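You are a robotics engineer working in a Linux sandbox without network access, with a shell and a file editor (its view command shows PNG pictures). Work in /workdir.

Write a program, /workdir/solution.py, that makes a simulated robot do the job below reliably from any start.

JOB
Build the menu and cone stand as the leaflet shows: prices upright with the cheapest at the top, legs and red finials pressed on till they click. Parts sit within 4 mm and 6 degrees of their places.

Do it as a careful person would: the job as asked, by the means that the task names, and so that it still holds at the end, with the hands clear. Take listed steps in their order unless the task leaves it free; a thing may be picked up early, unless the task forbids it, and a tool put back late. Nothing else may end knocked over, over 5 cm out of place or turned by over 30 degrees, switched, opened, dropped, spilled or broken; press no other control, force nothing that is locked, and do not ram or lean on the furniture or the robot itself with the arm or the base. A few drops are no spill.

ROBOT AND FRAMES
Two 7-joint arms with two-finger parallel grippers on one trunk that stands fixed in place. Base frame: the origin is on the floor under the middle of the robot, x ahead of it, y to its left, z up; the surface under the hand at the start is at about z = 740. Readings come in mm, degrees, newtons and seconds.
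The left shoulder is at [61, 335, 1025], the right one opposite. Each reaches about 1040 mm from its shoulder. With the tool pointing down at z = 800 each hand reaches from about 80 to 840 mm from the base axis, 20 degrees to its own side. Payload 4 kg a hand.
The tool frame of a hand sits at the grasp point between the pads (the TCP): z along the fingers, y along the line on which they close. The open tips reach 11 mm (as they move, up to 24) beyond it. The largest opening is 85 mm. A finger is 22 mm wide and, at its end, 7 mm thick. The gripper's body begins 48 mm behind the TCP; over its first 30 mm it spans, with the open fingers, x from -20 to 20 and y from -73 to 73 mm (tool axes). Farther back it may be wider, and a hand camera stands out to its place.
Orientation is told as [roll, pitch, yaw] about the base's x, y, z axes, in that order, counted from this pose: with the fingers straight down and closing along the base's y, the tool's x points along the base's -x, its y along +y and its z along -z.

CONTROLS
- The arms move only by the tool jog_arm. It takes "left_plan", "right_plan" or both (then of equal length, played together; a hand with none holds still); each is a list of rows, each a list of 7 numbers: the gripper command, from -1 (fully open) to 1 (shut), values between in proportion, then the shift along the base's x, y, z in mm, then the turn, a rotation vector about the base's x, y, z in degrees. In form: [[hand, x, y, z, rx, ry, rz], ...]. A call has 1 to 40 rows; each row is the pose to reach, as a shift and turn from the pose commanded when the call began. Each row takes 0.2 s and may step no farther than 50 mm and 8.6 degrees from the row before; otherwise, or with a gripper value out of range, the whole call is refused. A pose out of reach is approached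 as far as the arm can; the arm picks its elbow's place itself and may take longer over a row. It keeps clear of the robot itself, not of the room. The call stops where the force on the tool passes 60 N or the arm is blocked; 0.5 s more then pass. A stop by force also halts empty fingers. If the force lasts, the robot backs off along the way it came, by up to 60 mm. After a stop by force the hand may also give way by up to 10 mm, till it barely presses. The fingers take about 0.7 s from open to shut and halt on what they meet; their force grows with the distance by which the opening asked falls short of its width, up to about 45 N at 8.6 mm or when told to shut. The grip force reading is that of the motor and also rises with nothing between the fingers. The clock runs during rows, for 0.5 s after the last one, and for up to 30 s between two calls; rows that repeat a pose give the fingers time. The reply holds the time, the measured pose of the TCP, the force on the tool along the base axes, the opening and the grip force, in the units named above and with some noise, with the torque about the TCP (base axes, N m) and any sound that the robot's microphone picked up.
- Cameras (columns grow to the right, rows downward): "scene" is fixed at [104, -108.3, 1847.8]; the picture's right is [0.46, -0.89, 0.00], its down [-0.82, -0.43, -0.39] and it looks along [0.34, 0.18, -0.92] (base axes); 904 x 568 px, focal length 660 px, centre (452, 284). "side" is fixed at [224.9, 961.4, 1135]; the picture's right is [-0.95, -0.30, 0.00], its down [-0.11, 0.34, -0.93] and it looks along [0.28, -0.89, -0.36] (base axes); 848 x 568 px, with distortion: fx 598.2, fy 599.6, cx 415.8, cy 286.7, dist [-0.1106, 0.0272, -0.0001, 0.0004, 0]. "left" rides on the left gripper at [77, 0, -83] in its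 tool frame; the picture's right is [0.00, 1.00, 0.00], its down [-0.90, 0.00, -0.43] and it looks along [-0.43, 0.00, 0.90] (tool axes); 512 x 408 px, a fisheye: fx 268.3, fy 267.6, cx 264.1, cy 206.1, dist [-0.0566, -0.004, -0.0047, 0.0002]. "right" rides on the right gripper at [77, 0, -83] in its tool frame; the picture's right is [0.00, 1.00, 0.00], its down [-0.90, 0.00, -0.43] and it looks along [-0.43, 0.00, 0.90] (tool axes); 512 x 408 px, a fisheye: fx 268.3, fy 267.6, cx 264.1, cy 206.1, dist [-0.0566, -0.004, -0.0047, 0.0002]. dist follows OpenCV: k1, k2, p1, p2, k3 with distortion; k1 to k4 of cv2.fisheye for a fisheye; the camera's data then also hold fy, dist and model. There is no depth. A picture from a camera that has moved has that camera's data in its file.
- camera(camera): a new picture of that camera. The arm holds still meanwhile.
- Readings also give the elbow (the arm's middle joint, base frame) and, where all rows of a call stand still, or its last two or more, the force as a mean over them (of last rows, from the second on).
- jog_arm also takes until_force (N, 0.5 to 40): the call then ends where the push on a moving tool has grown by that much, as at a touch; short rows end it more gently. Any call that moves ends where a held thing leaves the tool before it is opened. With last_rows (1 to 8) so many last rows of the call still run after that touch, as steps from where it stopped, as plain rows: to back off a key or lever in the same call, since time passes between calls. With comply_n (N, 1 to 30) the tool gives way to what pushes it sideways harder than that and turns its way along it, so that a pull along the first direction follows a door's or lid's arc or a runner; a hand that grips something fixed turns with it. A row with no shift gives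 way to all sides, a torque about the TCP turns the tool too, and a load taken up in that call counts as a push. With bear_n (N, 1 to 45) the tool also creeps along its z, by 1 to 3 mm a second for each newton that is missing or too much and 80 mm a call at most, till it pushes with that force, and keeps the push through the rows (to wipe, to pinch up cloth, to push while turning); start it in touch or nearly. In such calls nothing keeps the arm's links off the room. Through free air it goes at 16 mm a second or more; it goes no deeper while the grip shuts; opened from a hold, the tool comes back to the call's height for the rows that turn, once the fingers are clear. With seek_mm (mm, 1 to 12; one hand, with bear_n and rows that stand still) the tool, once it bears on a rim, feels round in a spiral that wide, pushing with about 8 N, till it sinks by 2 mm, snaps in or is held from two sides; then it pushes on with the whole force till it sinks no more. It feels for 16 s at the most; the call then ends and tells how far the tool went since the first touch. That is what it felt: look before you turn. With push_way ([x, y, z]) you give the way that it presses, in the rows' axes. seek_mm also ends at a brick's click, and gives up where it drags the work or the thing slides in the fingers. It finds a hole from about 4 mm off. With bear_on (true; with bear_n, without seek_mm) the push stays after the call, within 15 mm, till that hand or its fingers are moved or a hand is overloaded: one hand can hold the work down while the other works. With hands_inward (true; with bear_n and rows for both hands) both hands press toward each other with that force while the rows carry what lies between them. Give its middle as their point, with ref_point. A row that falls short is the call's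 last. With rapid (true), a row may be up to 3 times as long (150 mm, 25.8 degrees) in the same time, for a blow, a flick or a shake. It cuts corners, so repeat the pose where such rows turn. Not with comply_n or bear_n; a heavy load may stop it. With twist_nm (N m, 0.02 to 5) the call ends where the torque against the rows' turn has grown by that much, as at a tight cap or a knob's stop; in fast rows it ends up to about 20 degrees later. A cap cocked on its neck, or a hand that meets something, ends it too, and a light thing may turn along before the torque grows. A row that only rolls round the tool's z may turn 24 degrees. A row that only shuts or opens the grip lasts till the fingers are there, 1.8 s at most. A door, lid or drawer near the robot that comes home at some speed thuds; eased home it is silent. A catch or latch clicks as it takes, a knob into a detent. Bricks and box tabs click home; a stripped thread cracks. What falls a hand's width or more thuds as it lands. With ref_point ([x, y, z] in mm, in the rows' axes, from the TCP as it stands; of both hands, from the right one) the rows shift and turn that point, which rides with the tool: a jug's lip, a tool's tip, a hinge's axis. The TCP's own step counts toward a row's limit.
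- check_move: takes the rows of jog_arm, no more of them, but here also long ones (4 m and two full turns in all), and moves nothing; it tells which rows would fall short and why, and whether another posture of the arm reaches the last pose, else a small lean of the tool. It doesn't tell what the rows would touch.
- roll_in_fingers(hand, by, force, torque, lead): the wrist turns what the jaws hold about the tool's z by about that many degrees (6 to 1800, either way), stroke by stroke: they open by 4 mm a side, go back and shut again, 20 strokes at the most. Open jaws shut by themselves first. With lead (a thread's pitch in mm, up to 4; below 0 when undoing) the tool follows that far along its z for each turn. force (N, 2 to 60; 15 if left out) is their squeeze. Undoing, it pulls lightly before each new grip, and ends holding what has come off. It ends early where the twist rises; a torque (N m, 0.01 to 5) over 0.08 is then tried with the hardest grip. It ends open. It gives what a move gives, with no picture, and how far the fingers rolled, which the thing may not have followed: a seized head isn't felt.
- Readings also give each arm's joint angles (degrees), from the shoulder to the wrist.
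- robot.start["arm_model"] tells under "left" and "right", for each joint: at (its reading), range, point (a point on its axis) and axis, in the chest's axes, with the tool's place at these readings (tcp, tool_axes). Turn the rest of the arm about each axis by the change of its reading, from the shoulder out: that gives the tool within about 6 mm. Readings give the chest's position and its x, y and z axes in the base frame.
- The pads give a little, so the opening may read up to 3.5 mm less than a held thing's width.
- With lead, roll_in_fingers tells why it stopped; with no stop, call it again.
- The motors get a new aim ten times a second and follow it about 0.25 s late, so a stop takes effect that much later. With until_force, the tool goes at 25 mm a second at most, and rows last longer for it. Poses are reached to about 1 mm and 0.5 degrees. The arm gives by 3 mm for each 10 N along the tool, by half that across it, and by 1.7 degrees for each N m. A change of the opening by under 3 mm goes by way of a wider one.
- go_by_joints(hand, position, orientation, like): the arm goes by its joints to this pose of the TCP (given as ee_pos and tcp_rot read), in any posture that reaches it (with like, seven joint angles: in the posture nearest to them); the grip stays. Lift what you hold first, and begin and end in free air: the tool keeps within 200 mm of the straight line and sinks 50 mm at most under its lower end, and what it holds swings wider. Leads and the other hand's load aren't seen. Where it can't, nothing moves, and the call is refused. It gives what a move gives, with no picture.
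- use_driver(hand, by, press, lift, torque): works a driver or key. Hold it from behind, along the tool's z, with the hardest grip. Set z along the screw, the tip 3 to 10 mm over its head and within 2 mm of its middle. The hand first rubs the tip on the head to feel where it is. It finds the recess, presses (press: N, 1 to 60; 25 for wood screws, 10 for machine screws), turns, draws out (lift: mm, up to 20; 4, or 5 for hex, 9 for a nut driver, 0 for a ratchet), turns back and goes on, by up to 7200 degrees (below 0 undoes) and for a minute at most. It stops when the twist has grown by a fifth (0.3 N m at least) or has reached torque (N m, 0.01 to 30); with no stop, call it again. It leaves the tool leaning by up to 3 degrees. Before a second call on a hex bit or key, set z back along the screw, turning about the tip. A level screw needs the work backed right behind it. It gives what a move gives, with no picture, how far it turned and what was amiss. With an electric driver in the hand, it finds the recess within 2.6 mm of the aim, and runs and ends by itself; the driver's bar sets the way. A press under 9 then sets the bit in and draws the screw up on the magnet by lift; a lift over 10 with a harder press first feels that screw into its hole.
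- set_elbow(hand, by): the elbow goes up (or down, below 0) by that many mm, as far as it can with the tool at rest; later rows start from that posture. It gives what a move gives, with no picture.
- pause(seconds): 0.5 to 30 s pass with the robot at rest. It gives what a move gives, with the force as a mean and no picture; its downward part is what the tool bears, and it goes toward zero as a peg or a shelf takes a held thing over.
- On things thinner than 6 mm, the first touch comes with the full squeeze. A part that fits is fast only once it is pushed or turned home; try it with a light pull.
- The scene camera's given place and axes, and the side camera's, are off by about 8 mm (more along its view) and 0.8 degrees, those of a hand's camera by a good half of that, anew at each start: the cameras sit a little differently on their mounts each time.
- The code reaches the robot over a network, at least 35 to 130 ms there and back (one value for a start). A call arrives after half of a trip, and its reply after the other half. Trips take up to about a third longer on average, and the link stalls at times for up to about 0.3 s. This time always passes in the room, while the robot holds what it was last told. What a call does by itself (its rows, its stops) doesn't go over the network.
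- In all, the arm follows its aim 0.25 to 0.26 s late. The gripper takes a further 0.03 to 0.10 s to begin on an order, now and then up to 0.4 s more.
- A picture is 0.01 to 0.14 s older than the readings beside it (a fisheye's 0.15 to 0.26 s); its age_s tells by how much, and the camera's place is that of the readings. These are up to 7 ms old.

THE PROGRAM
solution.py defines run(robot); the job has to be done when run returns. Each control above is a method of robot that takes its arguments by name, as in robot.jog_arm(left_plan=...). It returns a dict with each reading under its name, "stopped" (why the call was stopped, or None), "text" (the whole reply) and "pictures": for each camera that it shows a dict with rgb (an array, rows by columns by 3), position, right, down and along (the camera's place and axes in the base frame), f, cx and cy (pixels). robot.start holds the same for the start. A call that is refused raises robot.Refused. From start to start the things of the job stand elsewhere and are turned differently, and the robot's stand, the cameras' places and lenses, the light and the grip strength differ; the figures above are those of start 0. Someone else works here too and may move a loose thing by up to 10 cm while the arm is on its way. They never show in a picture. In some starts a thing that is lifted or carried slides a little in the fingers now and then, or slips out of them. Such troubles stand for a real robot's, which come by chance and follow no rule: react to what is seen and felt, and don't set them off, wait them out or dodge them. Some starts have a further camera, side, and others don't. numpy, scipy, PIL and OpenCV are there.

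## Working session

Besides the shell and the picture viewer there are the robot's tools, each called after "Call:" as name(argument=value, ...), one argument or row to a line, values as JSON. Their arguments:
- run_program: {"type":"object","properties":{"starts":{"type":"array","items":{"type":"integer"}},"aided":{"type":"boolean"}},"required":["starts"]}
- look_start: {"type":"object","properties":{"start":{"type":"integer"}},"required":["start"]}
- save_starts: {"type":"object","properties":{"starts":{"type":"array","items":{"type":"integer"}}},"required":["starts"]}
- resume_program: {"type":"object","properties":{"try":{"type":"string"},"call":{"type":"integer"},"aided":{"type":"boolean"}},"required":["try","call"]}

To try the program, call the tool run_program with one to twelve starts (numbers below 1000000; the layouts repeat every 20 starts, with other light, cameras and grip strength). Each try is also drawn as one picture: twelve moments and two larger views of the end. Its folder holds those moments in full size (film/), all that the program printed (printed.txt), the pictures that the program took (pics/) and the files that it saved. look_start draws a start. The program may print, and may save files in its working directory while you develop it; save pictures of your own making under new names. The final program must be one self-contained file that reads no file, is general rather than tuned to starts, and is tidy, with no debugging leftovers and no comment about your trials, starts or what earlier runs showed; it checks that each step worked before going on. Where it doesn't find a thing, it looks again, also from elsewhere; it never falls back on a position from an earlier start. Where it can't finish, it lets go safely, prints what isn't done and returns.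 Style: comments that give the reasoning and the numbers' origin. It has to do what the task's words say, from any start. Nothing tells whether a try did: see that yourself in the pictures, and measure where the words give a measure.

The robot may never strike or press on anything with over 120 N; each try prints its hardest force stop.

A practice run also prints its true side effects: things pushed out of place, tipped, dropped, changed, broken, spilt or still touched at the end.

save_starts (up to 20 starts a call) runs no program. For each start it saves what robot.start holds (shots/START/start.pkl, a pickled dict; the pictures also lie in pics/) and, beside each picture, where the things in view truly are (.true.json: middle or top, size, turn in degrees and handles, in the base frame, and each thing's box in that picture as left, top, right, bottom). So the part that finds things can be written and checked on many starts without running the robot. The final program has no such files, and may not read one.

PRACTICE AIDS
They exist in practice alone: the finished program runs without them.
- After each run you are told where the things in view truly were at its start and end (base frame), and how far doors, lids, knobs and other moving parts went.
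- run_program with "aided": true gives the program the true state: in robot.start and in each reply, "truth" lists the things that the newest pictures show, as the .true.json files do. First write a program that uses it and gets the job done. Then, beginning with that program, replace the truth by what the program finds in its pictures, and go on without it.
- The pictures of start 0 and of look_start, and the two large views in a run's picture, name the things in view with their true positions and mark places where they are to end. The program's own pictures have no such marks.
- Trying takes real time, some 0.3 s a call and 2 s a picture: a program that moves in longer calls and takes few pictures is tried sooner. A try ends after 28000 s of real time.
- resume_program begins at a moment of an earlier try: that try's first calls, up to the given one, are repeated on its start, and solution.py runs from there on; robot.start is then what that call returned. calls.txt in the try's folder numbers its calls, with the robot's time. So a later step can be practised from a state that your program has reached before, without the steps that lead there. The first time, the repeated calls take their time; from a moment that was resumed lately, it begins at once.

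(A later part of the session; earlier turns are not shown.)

```bash
cd /workdir; cat src/10_geometry.py src/20_shapes.py
```

```text
import collections
import functools
import itertools
import math

import cv2
import numpy as np
from scipy.linalg import eigh
from scipy.sparse.csgraph import dijkstra
from scipy.spatial import KDTree
from scipy.spatial.transform import Rotation

# ======================================================================
# Poses: 4x4 matrices in mm; angles in degrees
# ======================================================================

TABLE_Z = 740.0
TOOL_DOWN = np.diag([-1.0, 1.0, -1.0])      # the tool's axes at roll = pitch = yaw = 0
X, Y, Z = np.eye(3)                         # the axes of a part or of the tool
UP = np.array([0.0, 0.0, 1.0])


def turn(vector):
    """Rotation matrix of a rotation vector."""
    return Rotation.from_rotvec(np.asarray(vector, float), degrees=True).as_matrix()


def turn_of(matrix):
    """Rotation vector of a rotation matrix."""
    return Rotation.from_matrix(matrix).as_rotvec(degrees=True)


def pose(place=(0, 0, 0), axes=None):
    T = np.eye(4)
    T[:3, 3] = place
    if axes is not None:
        T[:3, :3] = axes
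    return T


def yawed(place, yaw):
    return pose(place, turn([0, 0, yaw]))


def inverse(T):
    return pose(-T[:3, :3].T @ T[:3, 3], T[:3, :3].T)


def carry(T, points):
    return np.asarray(points, float) @ T[:3, :3].T + T[:3, 3]


def shifted(T, shift):
    return pose(T[:3, 3] + shift, T[:3, :3])


def turned(T, vector, about):
    """T turned by a rotation vector about a point, both in the base frame."""
    R = turn(vector)
    return pose(about + R @ (T[:3, 3] - about), R @ T[:3, :3])


def gap(A, B):
    """Distance and angle between two poses."""
    return (float(np.linalg.norm(A[:3, 3] - B[:3, 3])),
            float(np.linalg.norm(turn_of(A[:3, :3] @ B[:3, :3].T))))


def between(A, B, share):
    return pose(A[:3, 3] + share * (B[:3, 3] - A[:3, 3]), turn(share * turn_of(B[:3, :3] @ A[:3, :3].T)) @ A[:3, :3])


def unit(v):
    v = np.asarray(v, float)
    return v / (np.linalg.norm(v, axis=-1, keepdims=True) + 1e-12)


def angle_between(a, b):
    return math.degrees(math.acos(np.clip(unit(a) @ unit(b), -1, 1)))


def heading(v):
    return math.degrees(math.atan2(v[1], v[0]))


def level(azimuth):
    """The level unit vector of that heading."""
    return np.array([math.cos(math.radians(azimuth)), math.sin(math.radians(azimuth)), 0.0])


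class Boxes:
    """A set of oriented boxes, for asking what hides a point and what is near it."""

    def __init__(self, centres=(), axes=(), halves=()):
        self.centres = np.array(centres, float).reshape(-1, 3)
        self.axes = np.array(axes, float).reshape(-1, 3, 3)
        self.halves = np.array(halves, float).reshape(-1, 3)

    @staticmethod
    def spanning(*spans):
        """Upright boxes, each given as (x0, x1, y0, y1, z0, z1)."""
        s = np.array(spans, float).reshape(-1, 3, 2)
        return Boxes(s.mean(2), [np.eye(3)] * len(s), abs(s[..., 1] - s[..., 0]) / 2)

    @staticmethod
    def union(sets):
        sets = [Boxes()] + list(sets)
        return Boxes(*(np.concatenate([getattr(b, name) for b in sets])
                       for name in ("centres", "axes", "halves")))

    def at(self, T):
        return Boxes(carry(T, self.centres), T[:3, :3] @ self.axes, self.halves)

    def grown(self, by):
        return Boxes(self.centres, self.axes, self.halves + by)

    def depths(self, eye, rays):
        """How far each ray runs from the eye before it meets a box."""
        best = np.full(len(rays), np.inf)
        for centre, axes, half in zip(self.centres, self.axes, self.halves):
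            way = axes.T @ rays.T + 1e-9
            passing, span = ((centre - eye) @ axes)[:, None] / way, half[:, None] / abs(way)
            enter = np.maximum((passing - span).max(0), 0)
            np.minimum(best, enter, out=best, where=enter < (passing + span).min(0))
        return best

    def hide(self, points, eye):
        """Which points have a box between them and the eye."""
        if not len(points):
            return np.zeros(0, bool)
        # Only boxes near the bundle of sight lines need the exact test.
        middle = points.mean(0)
        sight = eye - middle
        share = ((self.centres - middle) @ sight / (sight @ sight)).clip(0, 1)
        near = (np.linalg.norm(self.centres - middle - share[:, None] * sight, axis=1)
                < np.linalg.norm(self.halves, axis=1) + np.linalg.norm(points - middle, axis=1).max())
        near = Boxes(self.centres[near], self.axes[near], self.halves[near])
        return near.depths(eye, unit(points - eye)) < np.linalg.norm(points - eye, axis=1)

    def clearance(self, balls, within):
        """How far each ball (x, y, z, radius) is from the nearest box, capped at `within`."""
        order = np.argsort(balls[:, 2] - balls[:, 3])
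        points, radii = balls[order, :3], balls[order, 3]
        extent = np.einsum("bij,bj->bi", abs(self.axes), self.halves) + within
        # Most balls are far above most boxes, so each box only meets those that hang low enough.
        counts = np.searchsorted(points[:, 2] - radii, self.centres[:, 2] + extent[:, 2])
        low = np.minimum.accumulate(points - radii[:, None])[counts - 1]
        high = np.maximum.accumulate(points + radii[:, None])[counts - 1]
        near = (counts > 0) & ((self.centres + extent > low) & (self.centres - extent < high)).all(1)
        best = np.full(len(balls), float(within))
        for centre, axes, half, n in zip(self.centres[near], self.axes[near], self.halves[near], counts[near]):
            out = abs((points[:n] - centre) @ axes) - half
            deepest = np.maximum(np.maximum(out[:, 0], out[:, 1]), out[:, 2])
            np.maximum(out, 0, out=out)
            apart = np.sqrt(np.einsum("ni,ni->n", out, out)) + np.minimum(deepest, 0) - radii[:n]
            np.minimum(best[:n], apart, out=best[:n])
        return best[np.argsort(order)]

    def skin(self, step):
        """Points on the boxes' faces, at most `step` apart."""
        found = []
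        for centre, axes, half in zip(self.centres, self.axes, self.halves):
            ticks = [np.linspace(-1, 1, int(np.ceil(2 * h / step)) + 1) for h in half]
            grid = np.stack(np.meshgrid(*ticks), -1).reshape(-1, 3)
            found.append(centre + (grid[abs(grid).max(1) == 1] * half) @ axes.T)
        return np.concatenate(found)


# ======================================================================
# The kit. Sizes were measured in calibrated hand-camera pictures.
# Each part's frame has z up as the part sits in the finished stand.
# ======================================================================

class Shape:
    """A part as the camera sees it (its edges) and as the hand meets it (its boxes)."""

    def __init__(self):
        self.lines, self.rounds, self.holes, self.balls = [], [], [], []
        self.solid = Boxes()        # holds the whole part
        self.core = Boxes()         # lies wholly inside it, to tell its own hidden edges

    def block(self, *span, edges=True):
        box = Boxes.spanning(span)
        self.solid = Boxes.union([self.solid, box])
        self.core = Boxes.union([self.core, box.grown(-0.3)])
        if edges:
            self.frame(*span)
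        return self

    def frame(self, x0, x1, y0, y1, z0, z1):
        for z in (z0, z1):
            self.rim(x0, x1, y0, y1, z)
        for x, y in itertools.product((x0, x1), (y0, y1)):
            self.line((x, y, z0), (x, y, z1))
        return self

    def rim(self, x0, x1, y0, y1, z):
        return self.line((x0, y0, z), (x1, y0, z), (x1, y1, z), (x0, y1, z), (x0, y0, z))

    def line(self, *corners):
        self.lines += [np.array(pair, float) for pair in zip(corners, corners[1:])]
        return self

    def round(self, x, y, z0, z1, r0, r1=None):
        """A cylinder or cone along z."""
        r1 = r0 if r1 is None else r1
        self.rounds.append((x, y, z0, z1, r0, r1))
        count = 1 if r0 == r1 else 6
        zs, rs = np.linspace(z0, z1, count + 1), np.linspace(r0, r1, count + 1)
        for i in range(count):
            outer, inner = max(rs[i:i + 2]), 0.69 * min(rs[i:i + 2])
            self.solid = Boxes.union([self.solid, Boxes.spanning(
                (x - outer, x + outer, y - outer, y + outer, zs[i], zs[i + 1]))])
            self.core = Boxes.union([self.core, Boxes.spanning(
                (x - inner, x + inner, y - inner, y + inner, zs[i] + 0.3, zs[i + 1] - 0.3))])
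        return self

    def hole(self, x, y, z, r):
        self.holes.append((x, y, z, r))
        return self

    def ball(self, z, r):
        self.balls.append((z, r))
        self.solid = Boxes.union([self.solid, Boxes.spanning((-r, r, -r, r, z - r, z + r))])
        self.core = Boxes.union([self.core, Boxes([z * UP], [np.eye(3)], [0.55 * r] * 3)])
        return self

    def skin(self):
        return self.solid.skin(20)

    def outline(self, eye, step):
        """Points about `step` apart on the edges and outlines seen from `eye` (part frame).

        Returns the points, their tangents and the number of the edge each lies on.
        """
        pieces = []

        def straight(a, b):
            length = np.linalg.norm(b - a)
            count = max(2, int(length / step))
            # Corners are left out: there the picture's edge is rounded off.
            share = np.linspace(0, 1, count)[:, None] * 0.9 + 0.05 if length > 30 else \
                (np.arange(count)[:, None] + 1) / (count + 1)
            pieces.append((a + share * (b - a), np.tile(unit(b - a), (count, 1))))

        def circle(centre, r, u, v, keep=None):
            phi = np.linspace(0, 2 * np.pi, max(12, int(9 * r / step)), endpoint=False)[:, None]
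            out, along = np.cos(phi) * u + np.sin(phi) * v, np.cos(phi) * v - np.sin(phi) * u
            points = centre + r * out
            shown = slice(None) if keep is None else keep(points, out)
            pieces.append((points[shown], along[shown]))

        for a, b in self.lines:
            straight(a, b)
        for x, y, z, r in self.holes:
            circle(np.array([x, y, z]), r, X, Y)
        for x, y, z0, z1, r0, r1 in self.rounds:
            slope = (r1 - r0) / (z1 - z0)
            for z, r, cap_seen in ((z0, r0, eye[2] < z0), (z1, r1, eye[2] > z1)):
                circle(np.array([x, y, z]), r, X, Y, lambda p, out: cap_seen | (
                    ((eye - p) * (out - slope * UP)).sum(1) > 0))
            # The outline is where the wall's normal stands square to the line of sight.
            aside = np.array([eye[0] - x, eye[1] - y, 0])
            cosine = (r0 + slope * (eye[2] - z0)) / (np.linalg.norm(aside) + 1e-9)
            for side in (-1, 1):
                if abs(cosine) < 1:
                    out = level(heading(aside) + side * math.degrees(math.acos(cosine)))
                    straight(np.array([x, y, z0]) + r0 * out, np.array([x, y, z1]) + r1 * out)
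                else:
                    pieces.append((np.zeros((0, 3)),) * 2)
        for z, r in self.balls:
            sight = eye - z * UP
            near = r / np.linalg.norm(sight)
            u = unit(np.cross(sight, [0.3, 0.9, 0.1]))
            circle(z * UP + r * near * unit(sight), r * math.sqrt(1 - near ** 2), u, np.cross(unit(sight), u))
        points, tangents = (np.concatenate(column) for column in zip(*pieces))
        edges = np.concatenate([np.full(len(p), i) for i, (p, _) in enumerate(pieces)])
        seen = ~self.core.hide(points, eye)
        return points[seen], tangents[seen], edges[seen]


FOOT_TOP = 34.0
SOCKET_X, SOCKET_Y = 105.0, 52.0        # the posts' sockets, in the foot's frame
PEG_X, PEG_Y = 116.0, -42.0             # the legs' pegs; the trough's recess lies between them
PEG = 12.5
RECESS_DEPTH = 4.0
POST_TOP = 175.7                        # the post's upper shoulder, from its lower one
TENON = 26.0
PIN = 30.2
GROOVE_END = 42.0
SLAT_HEIGHT = 22.0
RAIL_HEIGHT = 15.5
LEG_TOP = 49.5
LEG_PIN = 12.2
CONE_HOLE_X = 68.0
CONE_LENGTH = 115.0
CONE_RADII = 5.0, 28.0


def make_shapes():
    """Outer edges are given 0.2 mm inside the faces, where their rounding makes them appear."""
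    foot = Shape().block(-134.8, 134.8, -79.8, 79.8, 0, FOOT_TOP - 0.7)
    foot.rim(-91.3, 91.3, PEG_Y - 25.5, PEG_Y + 25.5, FOOT_TOP - 0.5)
    for s in (-1, 1):
        foot.rim(s * SOCKET_X - 10.5, s * SOCKET_X + 10.5, SOCKET_Y - 8.5, SOCKET_Y + 8.5, FOOT_TOP - 0.5)
        foot.round(s * PEG_X, PEG_Y, FOOT_TOP - 0.5, FOOT_TOP + PEG, 3.7)

    # The post's groove opens toward its +x.
    w = 14.8
    post = Shape().block(-9.8, 9.8, -8, 8, -TENON, 0).round(0, 0, POST_TOP, POST_TOP + PIN, 4.4)
    post.block(-w, w, -w, w, 0, GROOVE_END, edges=False).block(-w, 7, -w, w, 0, POST_TOP, edges=False)
    post.rim(-w, w, -w, w, 0).line((w, -7, GROOVE_END), (w, 7, GROOVE_END))
    post.line((-w, -w, POST_TOP), (-w, w, POST_TOP)).line((7, -7, POST_TOP), (7, 7, POST_TOP))
    for s in (-1, 1):
        post.block(-w, w, 7 * s, w * s, 0, POST_TOP, edges=False)
        post.line((-w, w * s, 0), (-w, w * s, POST_TOP), (w, w * s, POST_TOP), (w, w * s, 0))
        post.line((w, 7 * s, GROOVE_END), (w, 7 * s, POST_TOP), (7, 7 * s, POST_TOP))

    slat = Shape().block(-96.3, 96.3, -5.8, 5.8, 0.2, SLAT_HEIGHT - 0.2)

    top_rail = Shape().block(-121.8, 121.8, -14.8, 14.8, 0.2, RAIL_HEIGHT)
    top_rail.block(-74.6, 74.6, -5.2, 5.2, RAIL_HEIGHT, 55.8)
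    cone_rail = Shape().block(-132, 132, -28, 28, 0.2, 15)
    for s in (-1, 1):
        top_rail.hole(s * SOCKET_X, 0, RAIL_HEIGHT, 5.5)
        cone_rail.hole(s * PEG_X, 0, 15, 4.2)
    for x in (-CONE_HOLE_X, 0, CONE_HOLE_X):
        cone_rail.hole(x, 0, 15, 18.6)

    # Of the trough only the rolled rim is a clean edge.
    trough = Shape().block(-90, 90, -24, 24, 0, 16.4, edges=False)
    for s in (-1, 1):
        trough.line((-85, 24.1 * s, 16.4), (85, 24.1 * s, 16.4)).line((90.1 * s, -20, 16.4), (90.1 * s, 20, 16.4))

    leg = Shape().round(0, 0, 0.3, LEG_TOP, 12).round(0, 0, LEG_TOP, LEG_TOP + LEG_PIN, 3.7)
    finial = Shape().ball(12.5, 12.8)
    cone = Shape().round(0, 0, 0, CONE_LENGTH, *CONE_RADII)

    # The leaflet is an A3 board that leans back by 30 degrees; its frame lies in the board,
    # at the middle of its lower edge. A prop stands behind it.
    leaflet = Shape().block(0, 3, -210, 210, 0, 300, edges=False)
    leaflet.line((0, -210, 300), (0, -210, 0), (0, 210, 0), (0, 210, 300), (0, -210, 300))
    leaflet.solid = Boxes.union([leaflet.solid, Boxes.spanning((0, 190, -210, 210, -8, 10)).at(
        pose(axes=turn([0, -30, 0])))])
    return {"leaflet": leaflet, "foot": foot, "post": post, "slat": slat, "top rail": top_rail,
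            "cone rail": cone_rail, "trough": trough, "leg": leg, "finial": finial, "cone": cone}


SHAPES = make_shapes()

# What is always there: the table, level with the robot's plate, and on that its mast and shoulders.
TRUNK = Boxes.spanning((-40, 30, -35, 35, TABLE_Z, 1900), (10, 110, 280, 390, TABLE_Z, 1070),
                       (10, 110, -390, -280, TABLE_Z, 1070))
FIXTURES = Boxes.union([Boxes.spanning((-100, 1500, -1500, 1500, 600, TABLE_Z)), TRUNK])


# ----------------------------------------------------------------------
# The hand, in the tool frame
# ----------------------------------------------------------------------

def tip_reach(opening):
    """How far the fingertips stand beyond the TCP: 11 mm open, 24 shut, on a 57 mm link."""
    return math.sqrt(57.15 ** 2 - (opening / 2 - 4.9) ** 2) - 32.7


def finger_boxes(opening):
    """The pads, and the links that carry them."""
    y, tip = opening / 2, tip_reach(opening)
    spans = []
    for s in (-1, 1):
        spans += [(-11, 11, s * y, s * (y + 7.5), tip - 38, tip),
                  (-14, 14, s * (y + 1), s * (y + 14), tip - 46, tip - 27),
                  (-20, 20, s * (y + 1), s * (y + 31), tip - 66, tip - 38),
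                  (-20, 20, 0, s * (55 + 0.22 * opening), -85, tip - 62)]
    return Boxes.spanning(*spans, (-38, 38, -40, 40, -145, -62))


def hand_boxes(opening):
    """The fingers, the body with the wrist behind it, the camera and the wrist's housing."""
    return Boxes.union([finger_boxes(opening), Boxes.spanning(
        (-52, 48, -48, 48, -360, -88), (40, 108, -25, 25, -122, -72), (20, 78, -58, 58, -198, -138))])
```

```bash
cd /workdir; cat src/30_vision.py
```

```text
# ======================================================================
# Pictures, and fitting the parts' shapes to their edges
# ======================================================================

# Shades, as mean and spread of (ln R/G, ln B/G, mean ln level) less the table cloth's own.
# Taking the cloth as the reference cancels the camera's colour cast and exposure.
SHADES = {
    "cloth": ((0.0, 0.0, -0.05), (0.05, 0.05, 0.40)),
    "white": ((0.11, 0.09, 0.80), (0.05, 0.06, 0.28)),
    "yellow": ((0.22, -0.72, 0.45), (0.08, 0.15, 0.30)),
    "orange": ((0.52, -0.45, 0.30), (0.07, 0.09, 0.30)),
    "purple": ((0.34, 0.55, 0.10), (0.08, 0.10, 0.35)),
    "brown": ((0.35, -0.05, -0.15), (0.07, 0.07, 0.30)),
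    "pink": ((0.42, 0.15, 0.60), (0.07, 0.05, 0.28)),
    "blue": ((0.04, 0.31, -0.15), (0.06, 0.08, 0.35)),
    "beech": ((0.32, -0.22, 0.42), (0.06, 0.06, 0.26)),
    "red": ((0.87, 0.04, 0.10), (0.16, 0.07, 0.40)),
}
SHADE_STEP = np.float32([0.025, 0.025, 0.1])


def shade_table():
    """Over a grid of colours: how likely each is of each shade, from 0 to 255.

    A face turned from the light is much darker than the top, and there as in glare the hue pales.
    """
    grid = np.stack(np.meshgrid(*(np.arange(-n, n + 1) for n in (60, 60, 20)), indexing="ij"), -1) * SHADE_STEP
    odds = np.zeros(grid.shape[:3] + (len(SHADES),), np.float32)
    for i, ((red, blue, light), spread) in enumerate(SHADES.values()):
        for share, hue, lighter in ((1, 1, 0), (0.3, 0.85, -0.8), (0.12, 0.72, 0.2)):
            off = (grid - np.float32([hue * red, hue * blue, light + lighter])) / np.float32(spread)
            odds[..., i] += share * (1 + (off ** 2).sum(-1) / 8) ** -5.5
    return np.uint8(odds * (255 / (odds.sum(-1, keepdims=True) + 0.002)))


SHADE_TABLE = shade_table()


def shade_numbers(names):
    return [list(SHADES).index(name) for name in names]


class Mount:
    """How a camera truly sits against the place it reports (6 numbers, in its own axes)."""

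    def __init__(self, spread_mm, spread_deg):
        self.spread = np.array([spread_mm] * 3 + [spread_deg] * 3)
        self.change = np.zeros(6)
        self.T = np.eye(4)
        self.cloth = None       # the table cloth's shade in this camera

    def move(self, step):
        self.change += step
        self.T = pose(self.change[:3], turn(self.change[3:]))


class View:
    """One picture. For a hand camera, `hand` gives the gripper's boxes in the base frame."""

    def __init__(self, picture, mount, hand=None):
        self.mount, self.hand = mount, hand or Boxes()
        u, _, v = np.linalg.svd(np.array([picture["right"], picture["down"], picture["along"]], float).T)
        self.reported = pose(picture["position"], u @ v)
        self.focal = np.array([picture["f"], picture.get("fy", picture["f"])], float)
        self.centre = np.array([picture["cx"], picture["cy"]], float)
        self.fisheye = picture.get("model") == "fisheye"
        self.dist = np.array(picture.get("dist", [0] * 5), float)
        self.rgb = np.asarray(picture["rgb"])
        # Colour differences count double, as dark wood on the green cloth differs in little else.
        self.tones = cv2.cvtColor(self.rgb.astype(np.float32), cv2.COLOR_RGB2YCrCb) * np.float32([1, 2, 2])
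        self.usable = np.zeros(self.rgb.shape[:2], np.uint8)
        self.usable[3:-3, 3:-3] = 1
        if self.fisheye:    # the picture's corners are black beyond 262 px from its middle
            rows, columns = np.indices(self.usable.shape)
            self.usable[np.hypot(columns - self.centre[0], rows - self.centre[1]) > 250] = 0

    @property
    def T(self):
        return self.reported @ self.mount.T

    def project(self, points):
        T = self.T
        p = (points - T[:3, 3]) @ T[:3, :3]
        r = np.hypot(p[..., 0], p[..., 1]) + 1e-9
        k = self.dist
        if self.fisheye:
            t = np.minimum(np.arctan2(r, p[..., 2]), 1.4)
            scale = t * (1 + t ** 2 * (k[0] + t ** 2 * (k[1] + t ** 2 * (k[2] + t ** 2 * k[3])))) / r
        else:
            t = np.minimum(r / np.maximum(p[..., 2], 1e-6), 1.5)
            scale = t * (1 + t ** 2 * (k[0] + t ** 2 * (k[1] + t ** 2 * k[4]))) / r
        return p[..., :2] * scale[..., None] * self.focal + self.centre

    def rays(self, pixels):
        K = np.array([[self.focal[0], 0, self.centre[0]], [0, self.focal[1], self.centre[1]], [0, 0, 1]])
        undo = cv2.fisheye.undistortPoints if self.fisheye else cv2.undistortPoints
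        flat = undo(np.asarray(pixels, float).reshape(-1, 1, 2), K, self.dist).reshape(-1, 2)
        return unit(np.c_[flat, np.ones(len(flat))]) @ self.T[:3, :3].T

    @staticmethod
    def inside(pixels, mask):
        height, width = mask.shape
        u, v = np.rint(pixels[..., 0]).astype(int), np.rint(pixels[..., 1]).astype(int)
        return mask[np.clip(v, 0, height - 1), np.clip(u, 0, width - 1)] > 0

    def shows(self, points, others=None):
        """The points' pixels, and which of them neither the hand nor those boxes hide."""
        pixels = self.project(points)
        seen = self.inside(pixels, self.usable)
        seen[seen] = ~Boxes.union([self.hand, others or Boxes()]).hide(points[seen], self.T[:3, 3])
        return pixels, seen

    def clear(self):
        """1 where the picture doesn't show the gripper."""
        height, width = self.usable.shape
        pixels = np.stack(np.meshgrid(np.arange(2, width, 4), np.arange(2, height, 4)), -1)
        hidden = np.isfinite(self.hand.depths(self.T[:3, 3], self.rays(pixels))).reshape(pixels.shape[:2])
        return self.usable * (cv2.resize(hidden.astype(np.float32), (width, height)) < 0.1)

    def shades(self):
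        """How likely each pixel is to be of each shade: (rows, columns, shades)."""
        logs = np.log(cv2.GaussianBlur(self.rgb.astype(np.float32), (0, 0), 0.6) + 8)
        shade = np.stack([logs[..., 0] - logs[..., 1], logs[..., 2] - logs[..., 1], logs.mean(2)], -1)
        # The cloth is the commonest hue on the table's plane within the arms' reach.
        grid = np.stack(np.meshgrid(np.arange(300, 800, 12.0), np.arange(-480, 400, 12.0), [TABLE_Z]), -1)
        pixels, seen = self.shows(grid.reshape(-1, 3))
        samples = shade[pixels[seen, 1].astype(int), pixels[seen, 0].astype(int)]
        if self.mount.cloth is None:
            alike = np.linalg.norm(samples[::5, None, :2] - samples[None, ::2, :2], axis=2) < 0.04
            self.mount.cloth = samples[::5][alike.sum(1).argmax()]
        cloth = samples[np.linalg.norm(samples[:, :2] - self.mount.cloth[:2], axis=1) < 0.07]
        if len(cloth) > 200:
            self.mount.cloth = np.median(cloth, 0)
        half = np.array(SHADE_TABLE.shape[:3]) // 2
        cell = np.rint((shade - self.mount.cloth) / SHADE_STEP).astype(int).clip(-half, half) + half
        return SHADE_TABLE[cell[..., 0], cell[..., 1], cell[..., 2]]

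    def edge_samples(self, shape, T, others, sharp=True):
        """The part's edge points that this picture should show.

        Returns their places, their pixels, the edges' normals in the picture, how far
        each moves along that normal per mm of shift (a row of 3), and their edge numbers.
        """
        eye = self.T[:3, 3]
        local_eye = carry(inverse(T), eye)
        step = np.clip(4 * np.linalg.norm(local_eye) / self.focal[0], 2, 6)
        points, tangents, edges = shape.outline(local_eye, step)
        points, tangents = carry(T, points), tangents @ T[:3, :3].T
        pixels, keep = self.shows(points, others)
        points, tangents, edges, pixels = points[keep], tangents[keep], edges[keep], pixels[keep]
        slopes = np.stack([self.project(points + 0.1 * e) - pixels for e in np.eye(3)], -1) / 0.1
        along = unit(np.einsum("nij,nj->ni", slopes, tangents))
        normals = along[:, ::-1] * [1, -1]
        keep = abs((tangents * unit(points - eye)).sum(1)) < 0.989       # not seen end-on
        if sharp:       # two edges within 2.5 px blur into one that lies between them
            i, j = KDTree(pixels).query_pairs(3.8, output_type="ndarray").T
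            across = abs(((pixels[i] - pixels[j]) * normals[i]).sum(1))
            crowded = (across < 2.5) & (across > 0.6) & (abs((along[i] * along[j]).sum(1)) > 0.9) & (edges[i] != edges[j])
            keep[i[crowded]] = keep[j[crowded]] = False
        return (points[keep], pixels[keep], normals[keep],
                np.einsum("ni,nij->nj", normals, slopes)[keep], edges[keep])

    def edges_across(self, pixels, normals, reach):
        """The picture's edges on each normal, within `reach` px: their offsets and strengths (0..1)."""
        ticks = np.arange(-reach - 1.5, reach + 1.6, 0.5)
        profile = 0
        for side in (-1.2, 0, 1.2):
            at = (pixels + side * normals[:, ::-1] * [1, -1])[:, None] + ticks[:, None] * normals[:, None]
            at = at.astype(np.float32)
            profile = profile + cv2.remap(self.tones, at[..., 0], at[..., 1], cv2.INTER_CUBIC,
                                          borderMode=cv2.BORDER_REPLICATE) / 3
        slope = np.linalg.norm(profile[:, 3:] - profile[:, :-3], axis=2)
        light = profile[:, 1:-2, 0] + 40
        before, here, after = slope[:, :-2], slope[:, 1:-1], slope[:, 2:]
        peak = (here > before) & (here >= after)
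        offsets = (ticks[2:-3] + 0.25) + 0.25 * (after - before) / np.maximum(2 * here - before - after, 1e-6)
        # The camera's sharpening puts a faint echo beside each strong edge.
        peak &= here > 0.35 * cv2.dilate(here, np.ones((1, 13), np.uint8))
        contrast = here / light[:, 1:-1]
        strength = np.where(peak, contrast ** 2 / (contrast ** 2 + 0.11 ** 2), 0)
        best = np.argsort(-strength, axis=1)[:, :5]
        return np.take_along_axis(offsets * peak, best, 1), np.take_along_axis(strength, best, 1)


class Guess:
    """A part's pose under fitting. It may shift and turn about the axes of `frame`, by about `spread`."""

    def __init__(self, shape, T, frame, spread, others=None):
        self.shape, self.first, self.T, self.frame = shape, T, T, frame
        self.spread, self.others = np.array(spread, float), others or Boxes()
        self.change = np.zeros(6)
        self.support = 0.0      # the share of its expected edge points that the pictures show
        self.firmness = 0.0     # the same for its weakest direction: a slat's sides fit also when its ends don't
        self.count = 0

    @property
    def sure(self):
        """A right fit is firm by 0.32 or more even in dim light, one caught on wrong edges by under 0.25.

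        Only a post's ends, beech against beech, can be fainter; its sides then have to be very clear.
        """
        return self.firmness > (0.15 if self.support > 0.6 else 0.28)

    @property
    def evidence(self):
        """Edges shown less edges missed. Unlike their share, this doesn't favour a side with few edges."""
        return self.count * (self.support - 0.35)

    def move(self, step):
        self.change += step
        self.T = self.frame @ pose(self.change[:3], turn(self.change[3:])) @ inverse(self.frame) @ self.first


def lever(slopes, points, frame):
    """How edge points move in the picture for shifts along, and turns about, the frame's axes."""
    return np.c_[slopes @ frame[:3, :3], np.radians(np.cross(points - frame[:3, 3], slopes) @ frame[:3, :3])]


def fit(guesses, views, blur=3.0, mounts=()):
    """Move the guesses (and those mounts) till their edges lie on the pictures' edges.

    Each edge point is drawn toward the picture's edges near it, weighted by their strength
    and by a bell whose width shrinks from `blur` px, the error allowed at the outset, to 0.5 px.
    """
    movers = list(guesses) + list(mounts)
    size = 6 * len(movers)
    spread = np.concatenate([m.spread for m in movers])
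    showing = [[view for view in views if view.shows(carry(g.T, g.shape.skin), g.others)[1].any()] for g in guesses]
    widths = [blur]
    while widths[-1] > 0.5:
        widths.append(max(0.5, widths[-1] * 0.62))
    for width in widths + [0.5]:
        blocks = []
        for i, guess in enumerate(guesses):
            for view in showing[i]:
                points, pixels, normals, slopes, _ = view.edge_samples(guess.shape, guess.T, guess.others, width < 0.9)
                if not len(points):
                    continue
                rows = np.zeros((len(points), size))
                rows[:, 6 * i:6 * i + 6] = lever(slopes, points, guess.frame @ pose(guess.change[:3]))
                if view.mount in movers:
                    j = 6 * movers.index(view.mount)
                    rows[:, j:j + 6] = -lever(slopes, points, view.T)
                blocks.append((rows, *view.edges_across(pixels, normals, math.ceil(2.5 * width + 1)),
                               np.full(len(points), i)))
        if not blocks:
            return
        rows, offsets, strengths, owner = (np.concatenate(column) for column in zip(*blocks))
        now = np.concatenate([mover.change for mover in movers])
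        step = np.zeros(size)
        for _ in range(6):
            bell = strengths * np.exp(-0.5 * ((offsets - (rows @ step)[:, None]) / width) ** 2)
            weights = bell / (bell.sum(1, keepdims=True) + 0.15)
            # Neighbouring points err together, so each counts as good to twice the bell's width.
            normal = (rows.T * weights.sum(1)) @ rows / (2 * width) ** 2 + np.diag(spread ** -2.0)
            step = np.linalg.solve(normal, rows.T @ (weights * offsets).sum(1) / (2 * width) ** 2 - now / spread ** 2)
        for i, mover in enumerate(movers):
            mover.move(step[6 * i:6 * i + 6])
    shown = (strengths * (abs(offsets - (rows @ step)[:, None]) < 0.9)).max(1)
    for i, guess in enumerate(guesses):
        guess.count = int((owner == i).sum())
        guess.support = float(shown[owner == i].sum() / (guess.count + 3))
        own, prior = rows[owner == i, 6 * i:6 * i + 6], np.diag(guess.spread ** -2.0)
        if guess.count:
            guess.firmness = float(eigh((own.T * shown[owner == i]) @ own + prior, own.T @ own + prior)[0][0])
```

```bash
cd /workdir; cat src/40_search.py
```

```text
# ======================================================================
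# Finding parts that lie on the table
# ======================================================================

def resting(height, vector=(0, 0, 0)):
    return pose((0, 0, height), turn(vector))


CONE_SLOPE = math.degrees(math.atan((CONE_RADII[1] - CONE_RADII[0]) / CONE_LENGTH))

# The ways a part can lie on the table; the first is how the kit is laid out.
RESTS = {
    "leaflet": [resting(4.6, (0, 30, 0))],
    "foot": [resting(0)],
    "post": [resting(15, (0, -90, 0)) @ yawed((0, 0, 0), roll) for roll in (0, 90, 180, 270)],
    "slat": [resting(0), resting(6, (90, 0, 0))],
    "top rail": [resting(0), resting(15, (90, 0, 0))],
    "cone rail": [resting(0)],
    "trough": [resting(0), resting(16.6, (180, 0, 0))],
    "leg": [resting(0), resting(12, (0, 90, 0))],
    "finial": [resting(0), resting(10.5, (0, 81, 0))],
    "cone": [resting(4.7, (0, 90 - CONE_SLOPE, 0)), resting(CONE_LENGTH, (180, 0, 0))],
}

# Per kind: the shades that it shows, and those that must make up at least that share of it.
LOOKS = {
    "leaflet": (["white"], ["white"], 0.6),
    "foot": (["brown"], ["brown"], 0.9),
    "post": (["beech", "brown"], ["beech"], 0.55),
    "top rail": (["brown", "blue"], ["blue"], 0.2),
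    "cone rail": (["beech"], ["beech"], 0.7),
    "trough": (["white"], ["white"], 0.7),
    "leg": (["beech"], ["beech"], 0.7),
    "finial": (["red"], ["red"], 0.5),
    "cone": (["beech", "red", "white", "pink"], ["red", "pink"], 0.1),
}


class Part:
    def __init__(self, kind, shade=None):
        self.kind, self.shade, self.shape = kind, shade, SHAPES[kind]
        self.name = f"{shade} {kind}" if shade else kind
        self.looks = ([shade], [shade], 0.7) if shade else LOOKS[kind]
        self.T = None           # its pose, None while it is unknown
        self.missed = None      # while it needs a new look: the place around which to look first
        self.seat = None        # its pose in the foot's frame while it stands on the foot
        self.step = None        # the step of the leaflet that it fulfils there
        self.relays = 0         # how often it was put down on its way
        self.clicked = False    # whether it has been heard to click on

    @property
    def boxes(self):
        return Boxes() if self.T is None else self.shape.solid.at(self.T)

    @property
    def middle(self):
        return middle_of(self.shape, self.T)

    def lose(self):
        self.missed = self.middle * [1, 1, 0] + TABLE_Z * UP
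        self.T = self.seat = self.step = None


def middle_of(shape, T):
    solid = shape.solid
    return carry(T, ((solid.centres + solid.halves).max(0) + (solid.centres - solid.halves).min(0)) / 2)


def on_table(part, T, others, spread_mm=8.0, spread_deg=5.0):
    """A guess that may slide and spin on the table."""
    return Guess(part.shape, T, pose(middle_of(part.shape, T)),
                 [spread_mm, spread_mm, 0.05, 0.02, 0.02, spread_deg], others)


class TopView:
    """The pictures' shades laid over each other on level planes, seen from straight above."""

    CELL = 3.0

    def __init__(self, views):
        self.views = views
        self.masks = [view.clear() for view in views]
        self.grid = np.stack(np.meshgrid(np.arange(130, 1090, self.CELL), np.arange(-760, 680, self.CELL)), -1)
        self.planes, self.scores = {}, {}

    def plane(self, height):
        """The shades' weighted means over the pictures, and the most cloth that any of them shows."""
        height = 12 * round(height / 12)
        if height not in self.planes:
            points = np.dstack([self.grid, np.full(self.grid.shape[:2], TABLE_Z + height)]).reshape(-1, 3)
            sums, total = np.zeros((len(points), len(SHADES)), np.float32), np.full(len(points), 1e-4, np.float32)
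            cloth = np.zeros(len(points), np.float32)
            for view, mask in zip(self.views, self.masks):
                sight = view.T[:3, 3] - points
                # Steep, near views are sharpest and show least of the parts' sides.
                weight = (sight[:, 2].clip(1) ** 2 / np.einsum("ni,ni->n", sight, sight)) ** 3
                cells = np.flatnonzero(weight > 0.01)
                pixels = view.project(points[cells])
                seen = view.inside(pixels, mask)
                cells, (u, v) = cells[seen], np.rint(pixels[seen]).astype(int).T
                weight = np.float32(weight[cells] * (view.focal[0] / sight[cells, 2]) ** 2)
                sums[cells] += weight[:, None] * view.shades[v, u]
                total[cells] += weight
                cloth[cells] = np.maximum(cloth[cells], view.shades[v, u, 0] / 255)
            size = self.grid.shape[:2]
            self.planes[height] = np.uint8(sums / total[:, None]).reshape(*size, -1), cloth.reshape(size)
        return self.planes[height]

    def shadow(self, boxes):
        """The boxes seen from above, as a mask."""
        mask = np.zeros(self.grid.shape[:2], np.uint8)
        signs = np.array(list(itertools.product((-1, 1), repeat=3)))
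        for centre, axes, half in zip(boxes.centres, boxes.axes, boxes.halves):
            corners = ((centre + (signs * half) @ axes.T)[:, :2] - self.grid[0, 0]) / self.CELL
            cv2.fillConvexPoly(mask, cv2.convexHull(np.rint(corners * 16).astype(np.int32)), 1, shift=4)
        return mask

    def score(self, part, solid):
        """For each cell, how well these boxes fit there (the part's shades within their shadow,
        cloth around it), and at what yaw."""
        shades, main, share = part.looks
        plane, cloth = self.plane(np.percentile(solid.skin(6)[:, 2], 62))
        body, main = (plane[..., shade_numbers(names)].sum(2, dtype=np.float32) / 255 for names in (shades, main))
        layers = body, main / share, cloth * (1 - 0.5 * body)
        centre = np.array(body.shape[::-1]) // 2
        mask = self.shadow(solid.grown(-1.2).at(pose((*self.grid[centre[1], centre[0]], 0))))
        ring = cv2.dilate(mask, np.ones((9, 9), np.uint8)) - cv2.dilate(mask, np.ones((3, 3), np.uint8))
        inner, outer = (np.argwhere(m)[:, ::-1] - centre for m in (mask, ring))
        inner, outer = (p[np.random.default_rng(0).permutation(len(p))[:70]] for p in (inner, outer))
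        radius = int(np.linalg.norm(outer, axis=1).max()) + 2
        width = int(2 * cv2.distanceTransform(mask, cv2.DIST_L2, 3).max()) | 1
        likely = ((cv2.blur(body, (width, width)) > 0.3) & (cv2.blur(layers[1], (radius, radius)) > 0.03)
                  & (cv2.blur(cloth, (2 * radius, 2 * radius)) > 0.25))
        rows, columns = np.nonzero(likely)
        layers = [np.pad(layer, radius) for layer in layers]
        stride = layers[0].shape[1]
        cells = ((rows + radius) * stride + columns + radius)[:, None]
        # The leaflet faces the robot; of the other shadows only a cone's tells its ends apart.
        yaws = np.arange(*{"leaflet": (-60, 60), "cone": (0, 360)}.get(part.kind, (0, 180)), min(150 / radius, 30))
        marks = []
        for yaw in yaws:
            within, around = (cells + np.rint(p @ turn([0, 0, yaw])[:2, :2].T).astype(int) @ [1, stride]
                              for p in (inner, outer))
            marks.append(layers[0].take(within).mean(1) * np.minimum(layers[1].take(within).mean(1), 1)
                         * layers[2].take(around).mean(1))
        best, best_yaw = np.zeros_like(body), np.zeros_like(body)
        best[rows, columns], best_yaw[rows, columns] = np.max(marks, 0), yaws[np.argmax(marks, 0)]
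        return best, best_yaw

    def candidates(self, part, rest, taken, count):
        """The likeliest poses of the part lying that way, outside the boxes that are taken."""
        # Of the leaflet only the lowest strip lies near one level plane.
        solid = Boxes.spanning((0, 3, -210, 210, 0, 45)) if part.kind == "leaflet" else part.shape.solid
        rest = shifted(rest, -solid.at(rest).skin(6).mean(0) * [1, 1, 0])
        key = part.name, rest.tobytes()
        if key not in self.scores:
            self.scores[key] = self.score(part, solid.at(rest))
        best, best_yaw = self.scores[key]
        best = best * (1 - self.shadow(taken))
        found = []
        while len(found) < count and best.max() > max([0.12] + [0.5 * score for score, _ in found]):
            row, column = np.unravel_index(best.argmax(), best.shape)
            T = yawed((*self.grid[row, column], TABLE_Z), best_yaw[row, column]) @ rest
            found.append((float(best[row, column]), T))
            best *= 1 - self.shadow(solid.grown(8).at(T))
            best[row, column] = 0
        return found


def likeness(part, T, views, others):
    """The share of the part's visible faces that the pictures show in the part's shades."""
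    shape = part.shape
    points = carry(T, shape.core.skin(7))
    values = []
    for view in views:
        pixels, seen = view.shows(points, Boxes.union([others, shape.core.grown(-0.5).at(T)]))
        u, v = np.rint(pixels[seen]).astype(int).T
        values.append(view.shades[v, u][:, shade_numbers(part.looks[0])].sum(1) / 255)
    values = np.concatenate(values)
    return float(values.sum() / (len(values) + 1))


def nearest_views(views, place, count):
    """The pictures that show that place largest."""
    def size(view):
        sight = view.T[:3, 3] - place
        return view.shows(place + np.array([[0, 0, 0], [40, 40, 0], [-40, -40, 0], [40, -40, 0], [-40, 40, 0]]))[
            1].mean() * view.focal[0] / np.linalg.norm(sight) * unit(sight)[2]
    return sorted(views, key=size, reverse=True)[:count]


def search(part, top, others, rests):
    """The pose that fits the part best, clear of the other things, and a mark for it (0..1)."""
    best, best_mark = None, 0.0
    for score, T in sorted((c for rest in rests for c in top.candidates(part, rest, others, 6)), key=lambda c: -c[0]):
        if score * 0.8 < best_mark:
            break
        middle = middle_of(part.shape, T)
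        views = nearest_views(top.views, middle, 3)
        # The shadow hardly tells the ends of these apart; their edges do.
        for flip in (0, 180) if part.kind in ("foot", "post", "leg") else (0,):
            rough = part.kind == "leaflet"
            guess = on_table(part, turned(T, [0, 0, flip], middle), others, *((25, 8) if rough else ()))
            fit([guess], views, blur=9 if rough else 3)
            mark = score * guess.support * likeness(part, guess.T, views, others)
            if mark > best_mark:
                best, best_mark = guess.T, mark
    return best, best_mark


# ----------------------------------------------------------------------
# Parts that have fallen or been moved
# ----------------------------------------------------------------------

def afloat(part, T, others, spread_mm, spread_deg):
    """A guess that may shift and turn every way."""
    return Guess(part.shape, T, pose(middle_of(part.shape, T)), [spread_mm] * 3 + [spread_deg] * 3, others)


def long_axis(kind):
    return Z if kind in ("post", "leg", "finial", "cone") else X


def on_cloth(table, points, margin):
    """Which points lie over the cloth, whose outline is `table`, at least that far within its edge."""
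    sides = unit(np.roll(table, -1, 0) - table)
    inward = sides[:, ::-1] * [-1, 1]
    return (points[:, :2] @ inward.T - (table * inward).sum(1)).min(1) > margin


class Traces:
    """Where the pictures show a part's shades and no known thing accounts for them."""

    def __init__(self, part, views, known, table):
        self.views, self.maps = views, []
        own = np.isin(list(SHADES), part.looks[0])
        # Seen against a thing, its own shades tell nothing; against the leaflet's pictures, any shade tells little.
        things = [(thing.boxes, ~np.isin(list(SHADES), thing.looks[0]) * (0.4 if thing.kind == "leaflet" else 1))
                  for thing in known]
        for view in views:
            shades = view.shades[::2, ::2] / np.float32(255) * view.usable[::2, ::2, None]
            eye, rays = view.T[:3, 3], view.rays(2 * np.indices(shades.shape[:2])[::-1].transpose(1, 2, 0))
            depth = (TABLE_Z - eye[2]) / np.minimum(rays[:, 2], -1e-3)
            ground = eye + depth[:, None] * rays
            # Beyond the cloth and the robot's plate the floor shows, which may pass for any shade.
            telling = np.outer(on_cloth(table, ground, 0) | (np.linalg.norm(ground[:, :2], axis=1) < 300), own * 1.0)
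            for boxes, weights in things + [(view.hand, 0), (TRUNK, 0)]:
                reach = boxes.grown(2.5).depths(eye, rays)
                telling[np.isfinite(reach)] *= weights
                depth = np.minimum(depth, reach)
            votes = (shades * telling.reshape(shades.shape)).sum(2) - shades[..., ~own].sum(2)
            self.maps.append((votes, depth.reshape(votes.shape)))
        body = part.shape.core.grown(-1.5).skin(5)
        for x, y, _, r in part.shape.holes:
            body = body[np.hypot(body[:, 0] - x, body[:, 1] - y) > r + 1]
        self.middle = middle_of(part.shape, np.eye(4))
        self.body = np.random.default_rng(0).permutation(body)[:70] - self.middle

    def votes(self, points):
        """For each point: the pictures that speak for the part being there, less those against."""
        total = np.zeros(points.shape[:-1], np.float32)
        for view, (votes, depth) in zip(self.views, self.maps):
            u, v = np.moveaxis(np.rint(view.project(points) / 2).astype(int), -1, 0)
            u, v = u.clip(0, votes.shape[1] - 1), v.clip(0, votes.shape[0] - 1)
            total += votes[v, u] * (np.linalg.norm(points - view.T[:3, 3], axis=-1) < depth[v, u])
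        return total

    def scores(self, middles, axes):
        return self.votes(middles[:, None] + self.body @ axes.swapaxes(1, 2)).mean(1)

    def score(self, T):
        return float(self.scores(carry(T, self.middle)[None], T[None, :3, :3])[0])

    def best(self, place, radius, dice):
        """The pose with the most votes around that place, up to the stand's height, by breeding random ones."""
        ticks = np.arange(-radius, radius, 8.0)
        grid = np.stack(np.meshgrid(place[0] + ticks, place[1] + ticks), -1).reshape(-1, 2)
        seeds = []
        for z in TABLE_Z + np.arange(5, 260, 8):
            points = np.c_[grid, np.full(len(grid), z)]
            votes = self.votes(points)
            seeds.append(np.c_[points, votes][votes > 0.5])
        seeds = np.concatenate(seeds)
        if not len(seeds):
            return None
        odds = seeds[:, 3] ** 4
        middles = seeds[dice.choice(len(seeds), 6000, p=odds / odds.sum()), :3]
        axes = Rotation.from_quat(dice.normal(size=(6000, 4))).as_matrix()
        for size in np.geomspace(14, 1.2, 12):
            kept = np.repeat(np.argsort(-self.scores(middles, axes))[:60], 20)
            steps = size * dice.normal(size=(len(kept), 6)) * dice.random((len(kept), 1))
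            middles, axes = middles[kept] + steps[:, :3], turn(steps[:, 3:]) @ axes[kept]
        i = self.scores(middles, axes).argmax()
        return pose(middles[i] - axes[i] @ self.middle, axes[i])


def is_shown(part, guess, views):
    """Whether the pictures show the part where it was fitted. Glare and shadow can cost it half its shades."""
    return guess.sure and guess.evidence > 0 and likeness(part, guess.T, views, guess.others) > 0.35


def settle(part, rough, traces, others, seats):
    """From a rough pose, the exact one: flat on the table or on what lies there, leaning, or in one of these seats.

    Shades tell the middle and the long axis; which end is which, and which face is up, only the edges do.
    """
    middle, axis = middle_of(part.shape, rough), rough[:3, :3] @ long_axis(part.kind)
    tries = [(afloat(part, T, others, 3, 3), 1.0) for T in seats] + [(afloat(part, rough, others, 5, 8), 0.8)]
    floors = {0, max(0, middle[2] - others.depths(middle, -UP[None])[0] - TABLE_Z)}
    for rest, sign in itertools.product(RESTS[part.kind], (1, -1)):
        resting_axis = rest[:3, :3] @ long_axis(part.kind)
        flat = yawed(TABLE_Z * UP, heading(sign * axis) - heading(resting_axis)) @ rest
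        flat = shifted(flat, (middle - middle_of(part.shape, flat)) * [1, 1, 0])
        flat_axis = flat[:3, :3] @ long_axis(part.kind)
        leaning = pose(axes=turn(unit(np.cross(flat_axis, sign * axis)) * angle_between(flat_axis, sign * axis))) @ flat
        leaning = shifted(leaning, middle - middle_of(part.shape, leaning))
        # A free pose always fits a little better than a flat one, so it has to be clearly better.
        tries += [(on_table(part, shifted(flat, floor * UP), others), 1.0) for floor in floors]
        tries.append((afloat(part, leaning, others, 5, 5), 0.8))
    views = nearest_views(traces.views, middle, 5)
    best, best_mark = None, 0.0
    for guess, weight in tries:
        if traces.score(guess.T) > 0.25 * traces.score(rough):
            fit([guess], views, 5)
            mark = weight * guess.evidence * max(traces.score(guess.T), 0)
            note("  try", weight, middle_of(part.shape, guess.T), guess.T[2, :3], f"f{guess.firmness:.2f} s{guess.support:.2f} n{guess.count} v{traces.score(guess.T):.1f} m{mark:.0f}")  # dev
            if mark > best_mark and is_shown(part, guess, views):
                best, best_mark = guess.T, mark
    return best


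# Both faces of a slat bear a name, of this length in mm, and a price.
LABELS = {"pink": ("JAMBON", 80, "4,50"), "brown": ("NOISETTE", 93, "4,00"), "purple": ("MYRTILLE", 94, "3,50"),
          "orange": ("MIEL", 44, "3,00"), "yellow": ("CITRON", 69, "2,50"), "white": ("SUCRE", 63, "2,00")}


def lettering(shade):
    """The ink on a slat's face, from x = -88 to 88 at 2 px a mm; a C does for the euro sign."""
    name, length, price = LABELS[shade]
    face = np.zeros((2 * int(SLAT_HEIGHT), 352), np.float32)
    for text, left, width, height in ((name, -82, length, 13.5), (price + " C", 38, 43, 12.5)):
        ink = cv2.putText(np.zeros((90, 600), np.uint8), text, (10, 60), cv2.FONT_HERSHEY_SIMPLEX, 2, 255, 7)
        x, y, w, h = cv2.boundingRect(ink)
        face[9:9 + int(2 * height), 2 * (88 + left):2 * (88 + left + width)] = cv2.resize(
            ink[y:y + h, x:x + w], (2 * width, int(2 * height)), interpolation=cv2.INTER_AREA)
    return cv2.GaussianBlur(face, (0, 0), 1.6)


def legibility(part, T, views, others):
    """How well the pictures match the lettering of a slat at T: as that pose says, and upside down."""
    face = lettering(part.shade)
    rows, columns = (np.indices(face.shape) + 0.5) / 2
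    inner = abs(rows - SLAT_HEIGHT / 2) < 8.5
    total, weights = np.zeros(2), 1e-9
    for view in views:
        eye = carry(inverse(T), view.T[:3, 3])
        side = np.sign(eye[1])
        points = carry(T, np.stack([side * (88 - columns), side * 6 + 0 * rows, SLAT_HEIGHT - rows], -1)[inner])
        pixels, seen = view.shows(points, others)
        if seen.mean() > 0.4 and abs(unit(eye)[1]) > 0.15:
            u, v = np.rint(pixels[seen]).astype(int).T
            light = view.tones[v, u, 0]
            ink = light if part.shade in ("brown", "purple") else -light
            weight = seen.sum() * (eye[1] / (eye @ eye)) ** 2        # as the pixels on the letters
            total += [weight * np.corrcoef(ink, f[inner][seen])[0, 1] for f in (face, face[::-1, ::-1])]
            weights += weight
    return total / weights


def hole_direction(centre, views, others):
    """Which way a finial's hole points from its centre.

    The hole is a near-black disc of 9 mm. Where it faces away, the outline still tells: the ball
    runs out to a flat ring of 14.6 mm around the hole, which stands 1.7 mm proud of the sphere.
    """
    count = 2000
    height = np.linspace(-1, 1, count)
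    spiral = 2.39996 * np.arange(count)     # the golden angle spreads them evenly
    ways = np.c_[np.sqrt(1 - height ** 2)[:, None] * np.c_[np.cos(spiral), np.sin(spiral)], height]
    across = unit(np.cross(ways, [0.3, 0.9, 0.1]))
    disc = 12.2 * ways[:, None] + 2.6 * np.stack([0 * ways, across, -across, np.cross(ways, across), np.cross(across, ways)], 1)
    phi = np.linspace(0, 2 * np.pi, 40, endpoint=False)
    waves = np.c_[np.ones(len(phi)), np.cos(phi), np.sin(phi)]
    marks = np.zeros(count)
    for view in views:
        sight = view.T[:3, 3] - centre
        u = unit(np.cross(sight, [0.3, 0.9, 0.1]))
        out = waves[:, 1:] @ [u, np.cross(unit(sight), u)]
        pixels, seen = view.shows(centre + 13.3 * out, others)
        if seen.mean() < 0.8:
            continue
        outward = view.project(centre + 14.3 * out) - pixels
        scale = np.linalg.norm(outward, axis=1)         # px a mm
        offsets, strengths = view.edges_across(pixels, unit(outward), math.ceil(2.5 * scale.mean()))
        along = ways @ out.T
        off = 13.3 + offsets[:, 0] / scale - np.maximum(12.8, 12.5 * along + 7.3 * np.sqrt(1 - along ** 2))
        # A shift or a swelling of the whole outline comes from the camera, not from the shape.
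        off -= off.clip(-2, 2) @ waves @ np.linalg.pinv(waves)
        outline = (seen * strengths[:, 0] * np.exp(-0.5 * (off / 0.45) ** 2)).mean(1)
        red = view.rgb[..., 0].astype(np.float32)
        body, hole = (cv2.remap(red, *np.float32(view.project(centre + points)).transpose(2, 0, 1), cv2.INTER_LINEAR)
                      for points in (7 * out[None], disc))
        facing = (ways @ unit(sight) - 0.1).clip(0, 0.5)
        marks += scale.mean() ** 2 * (outline + 3 * facing * (0.55 - hole.mean(1) / np.median(body)))
    return ways[marks.argmax()]
```

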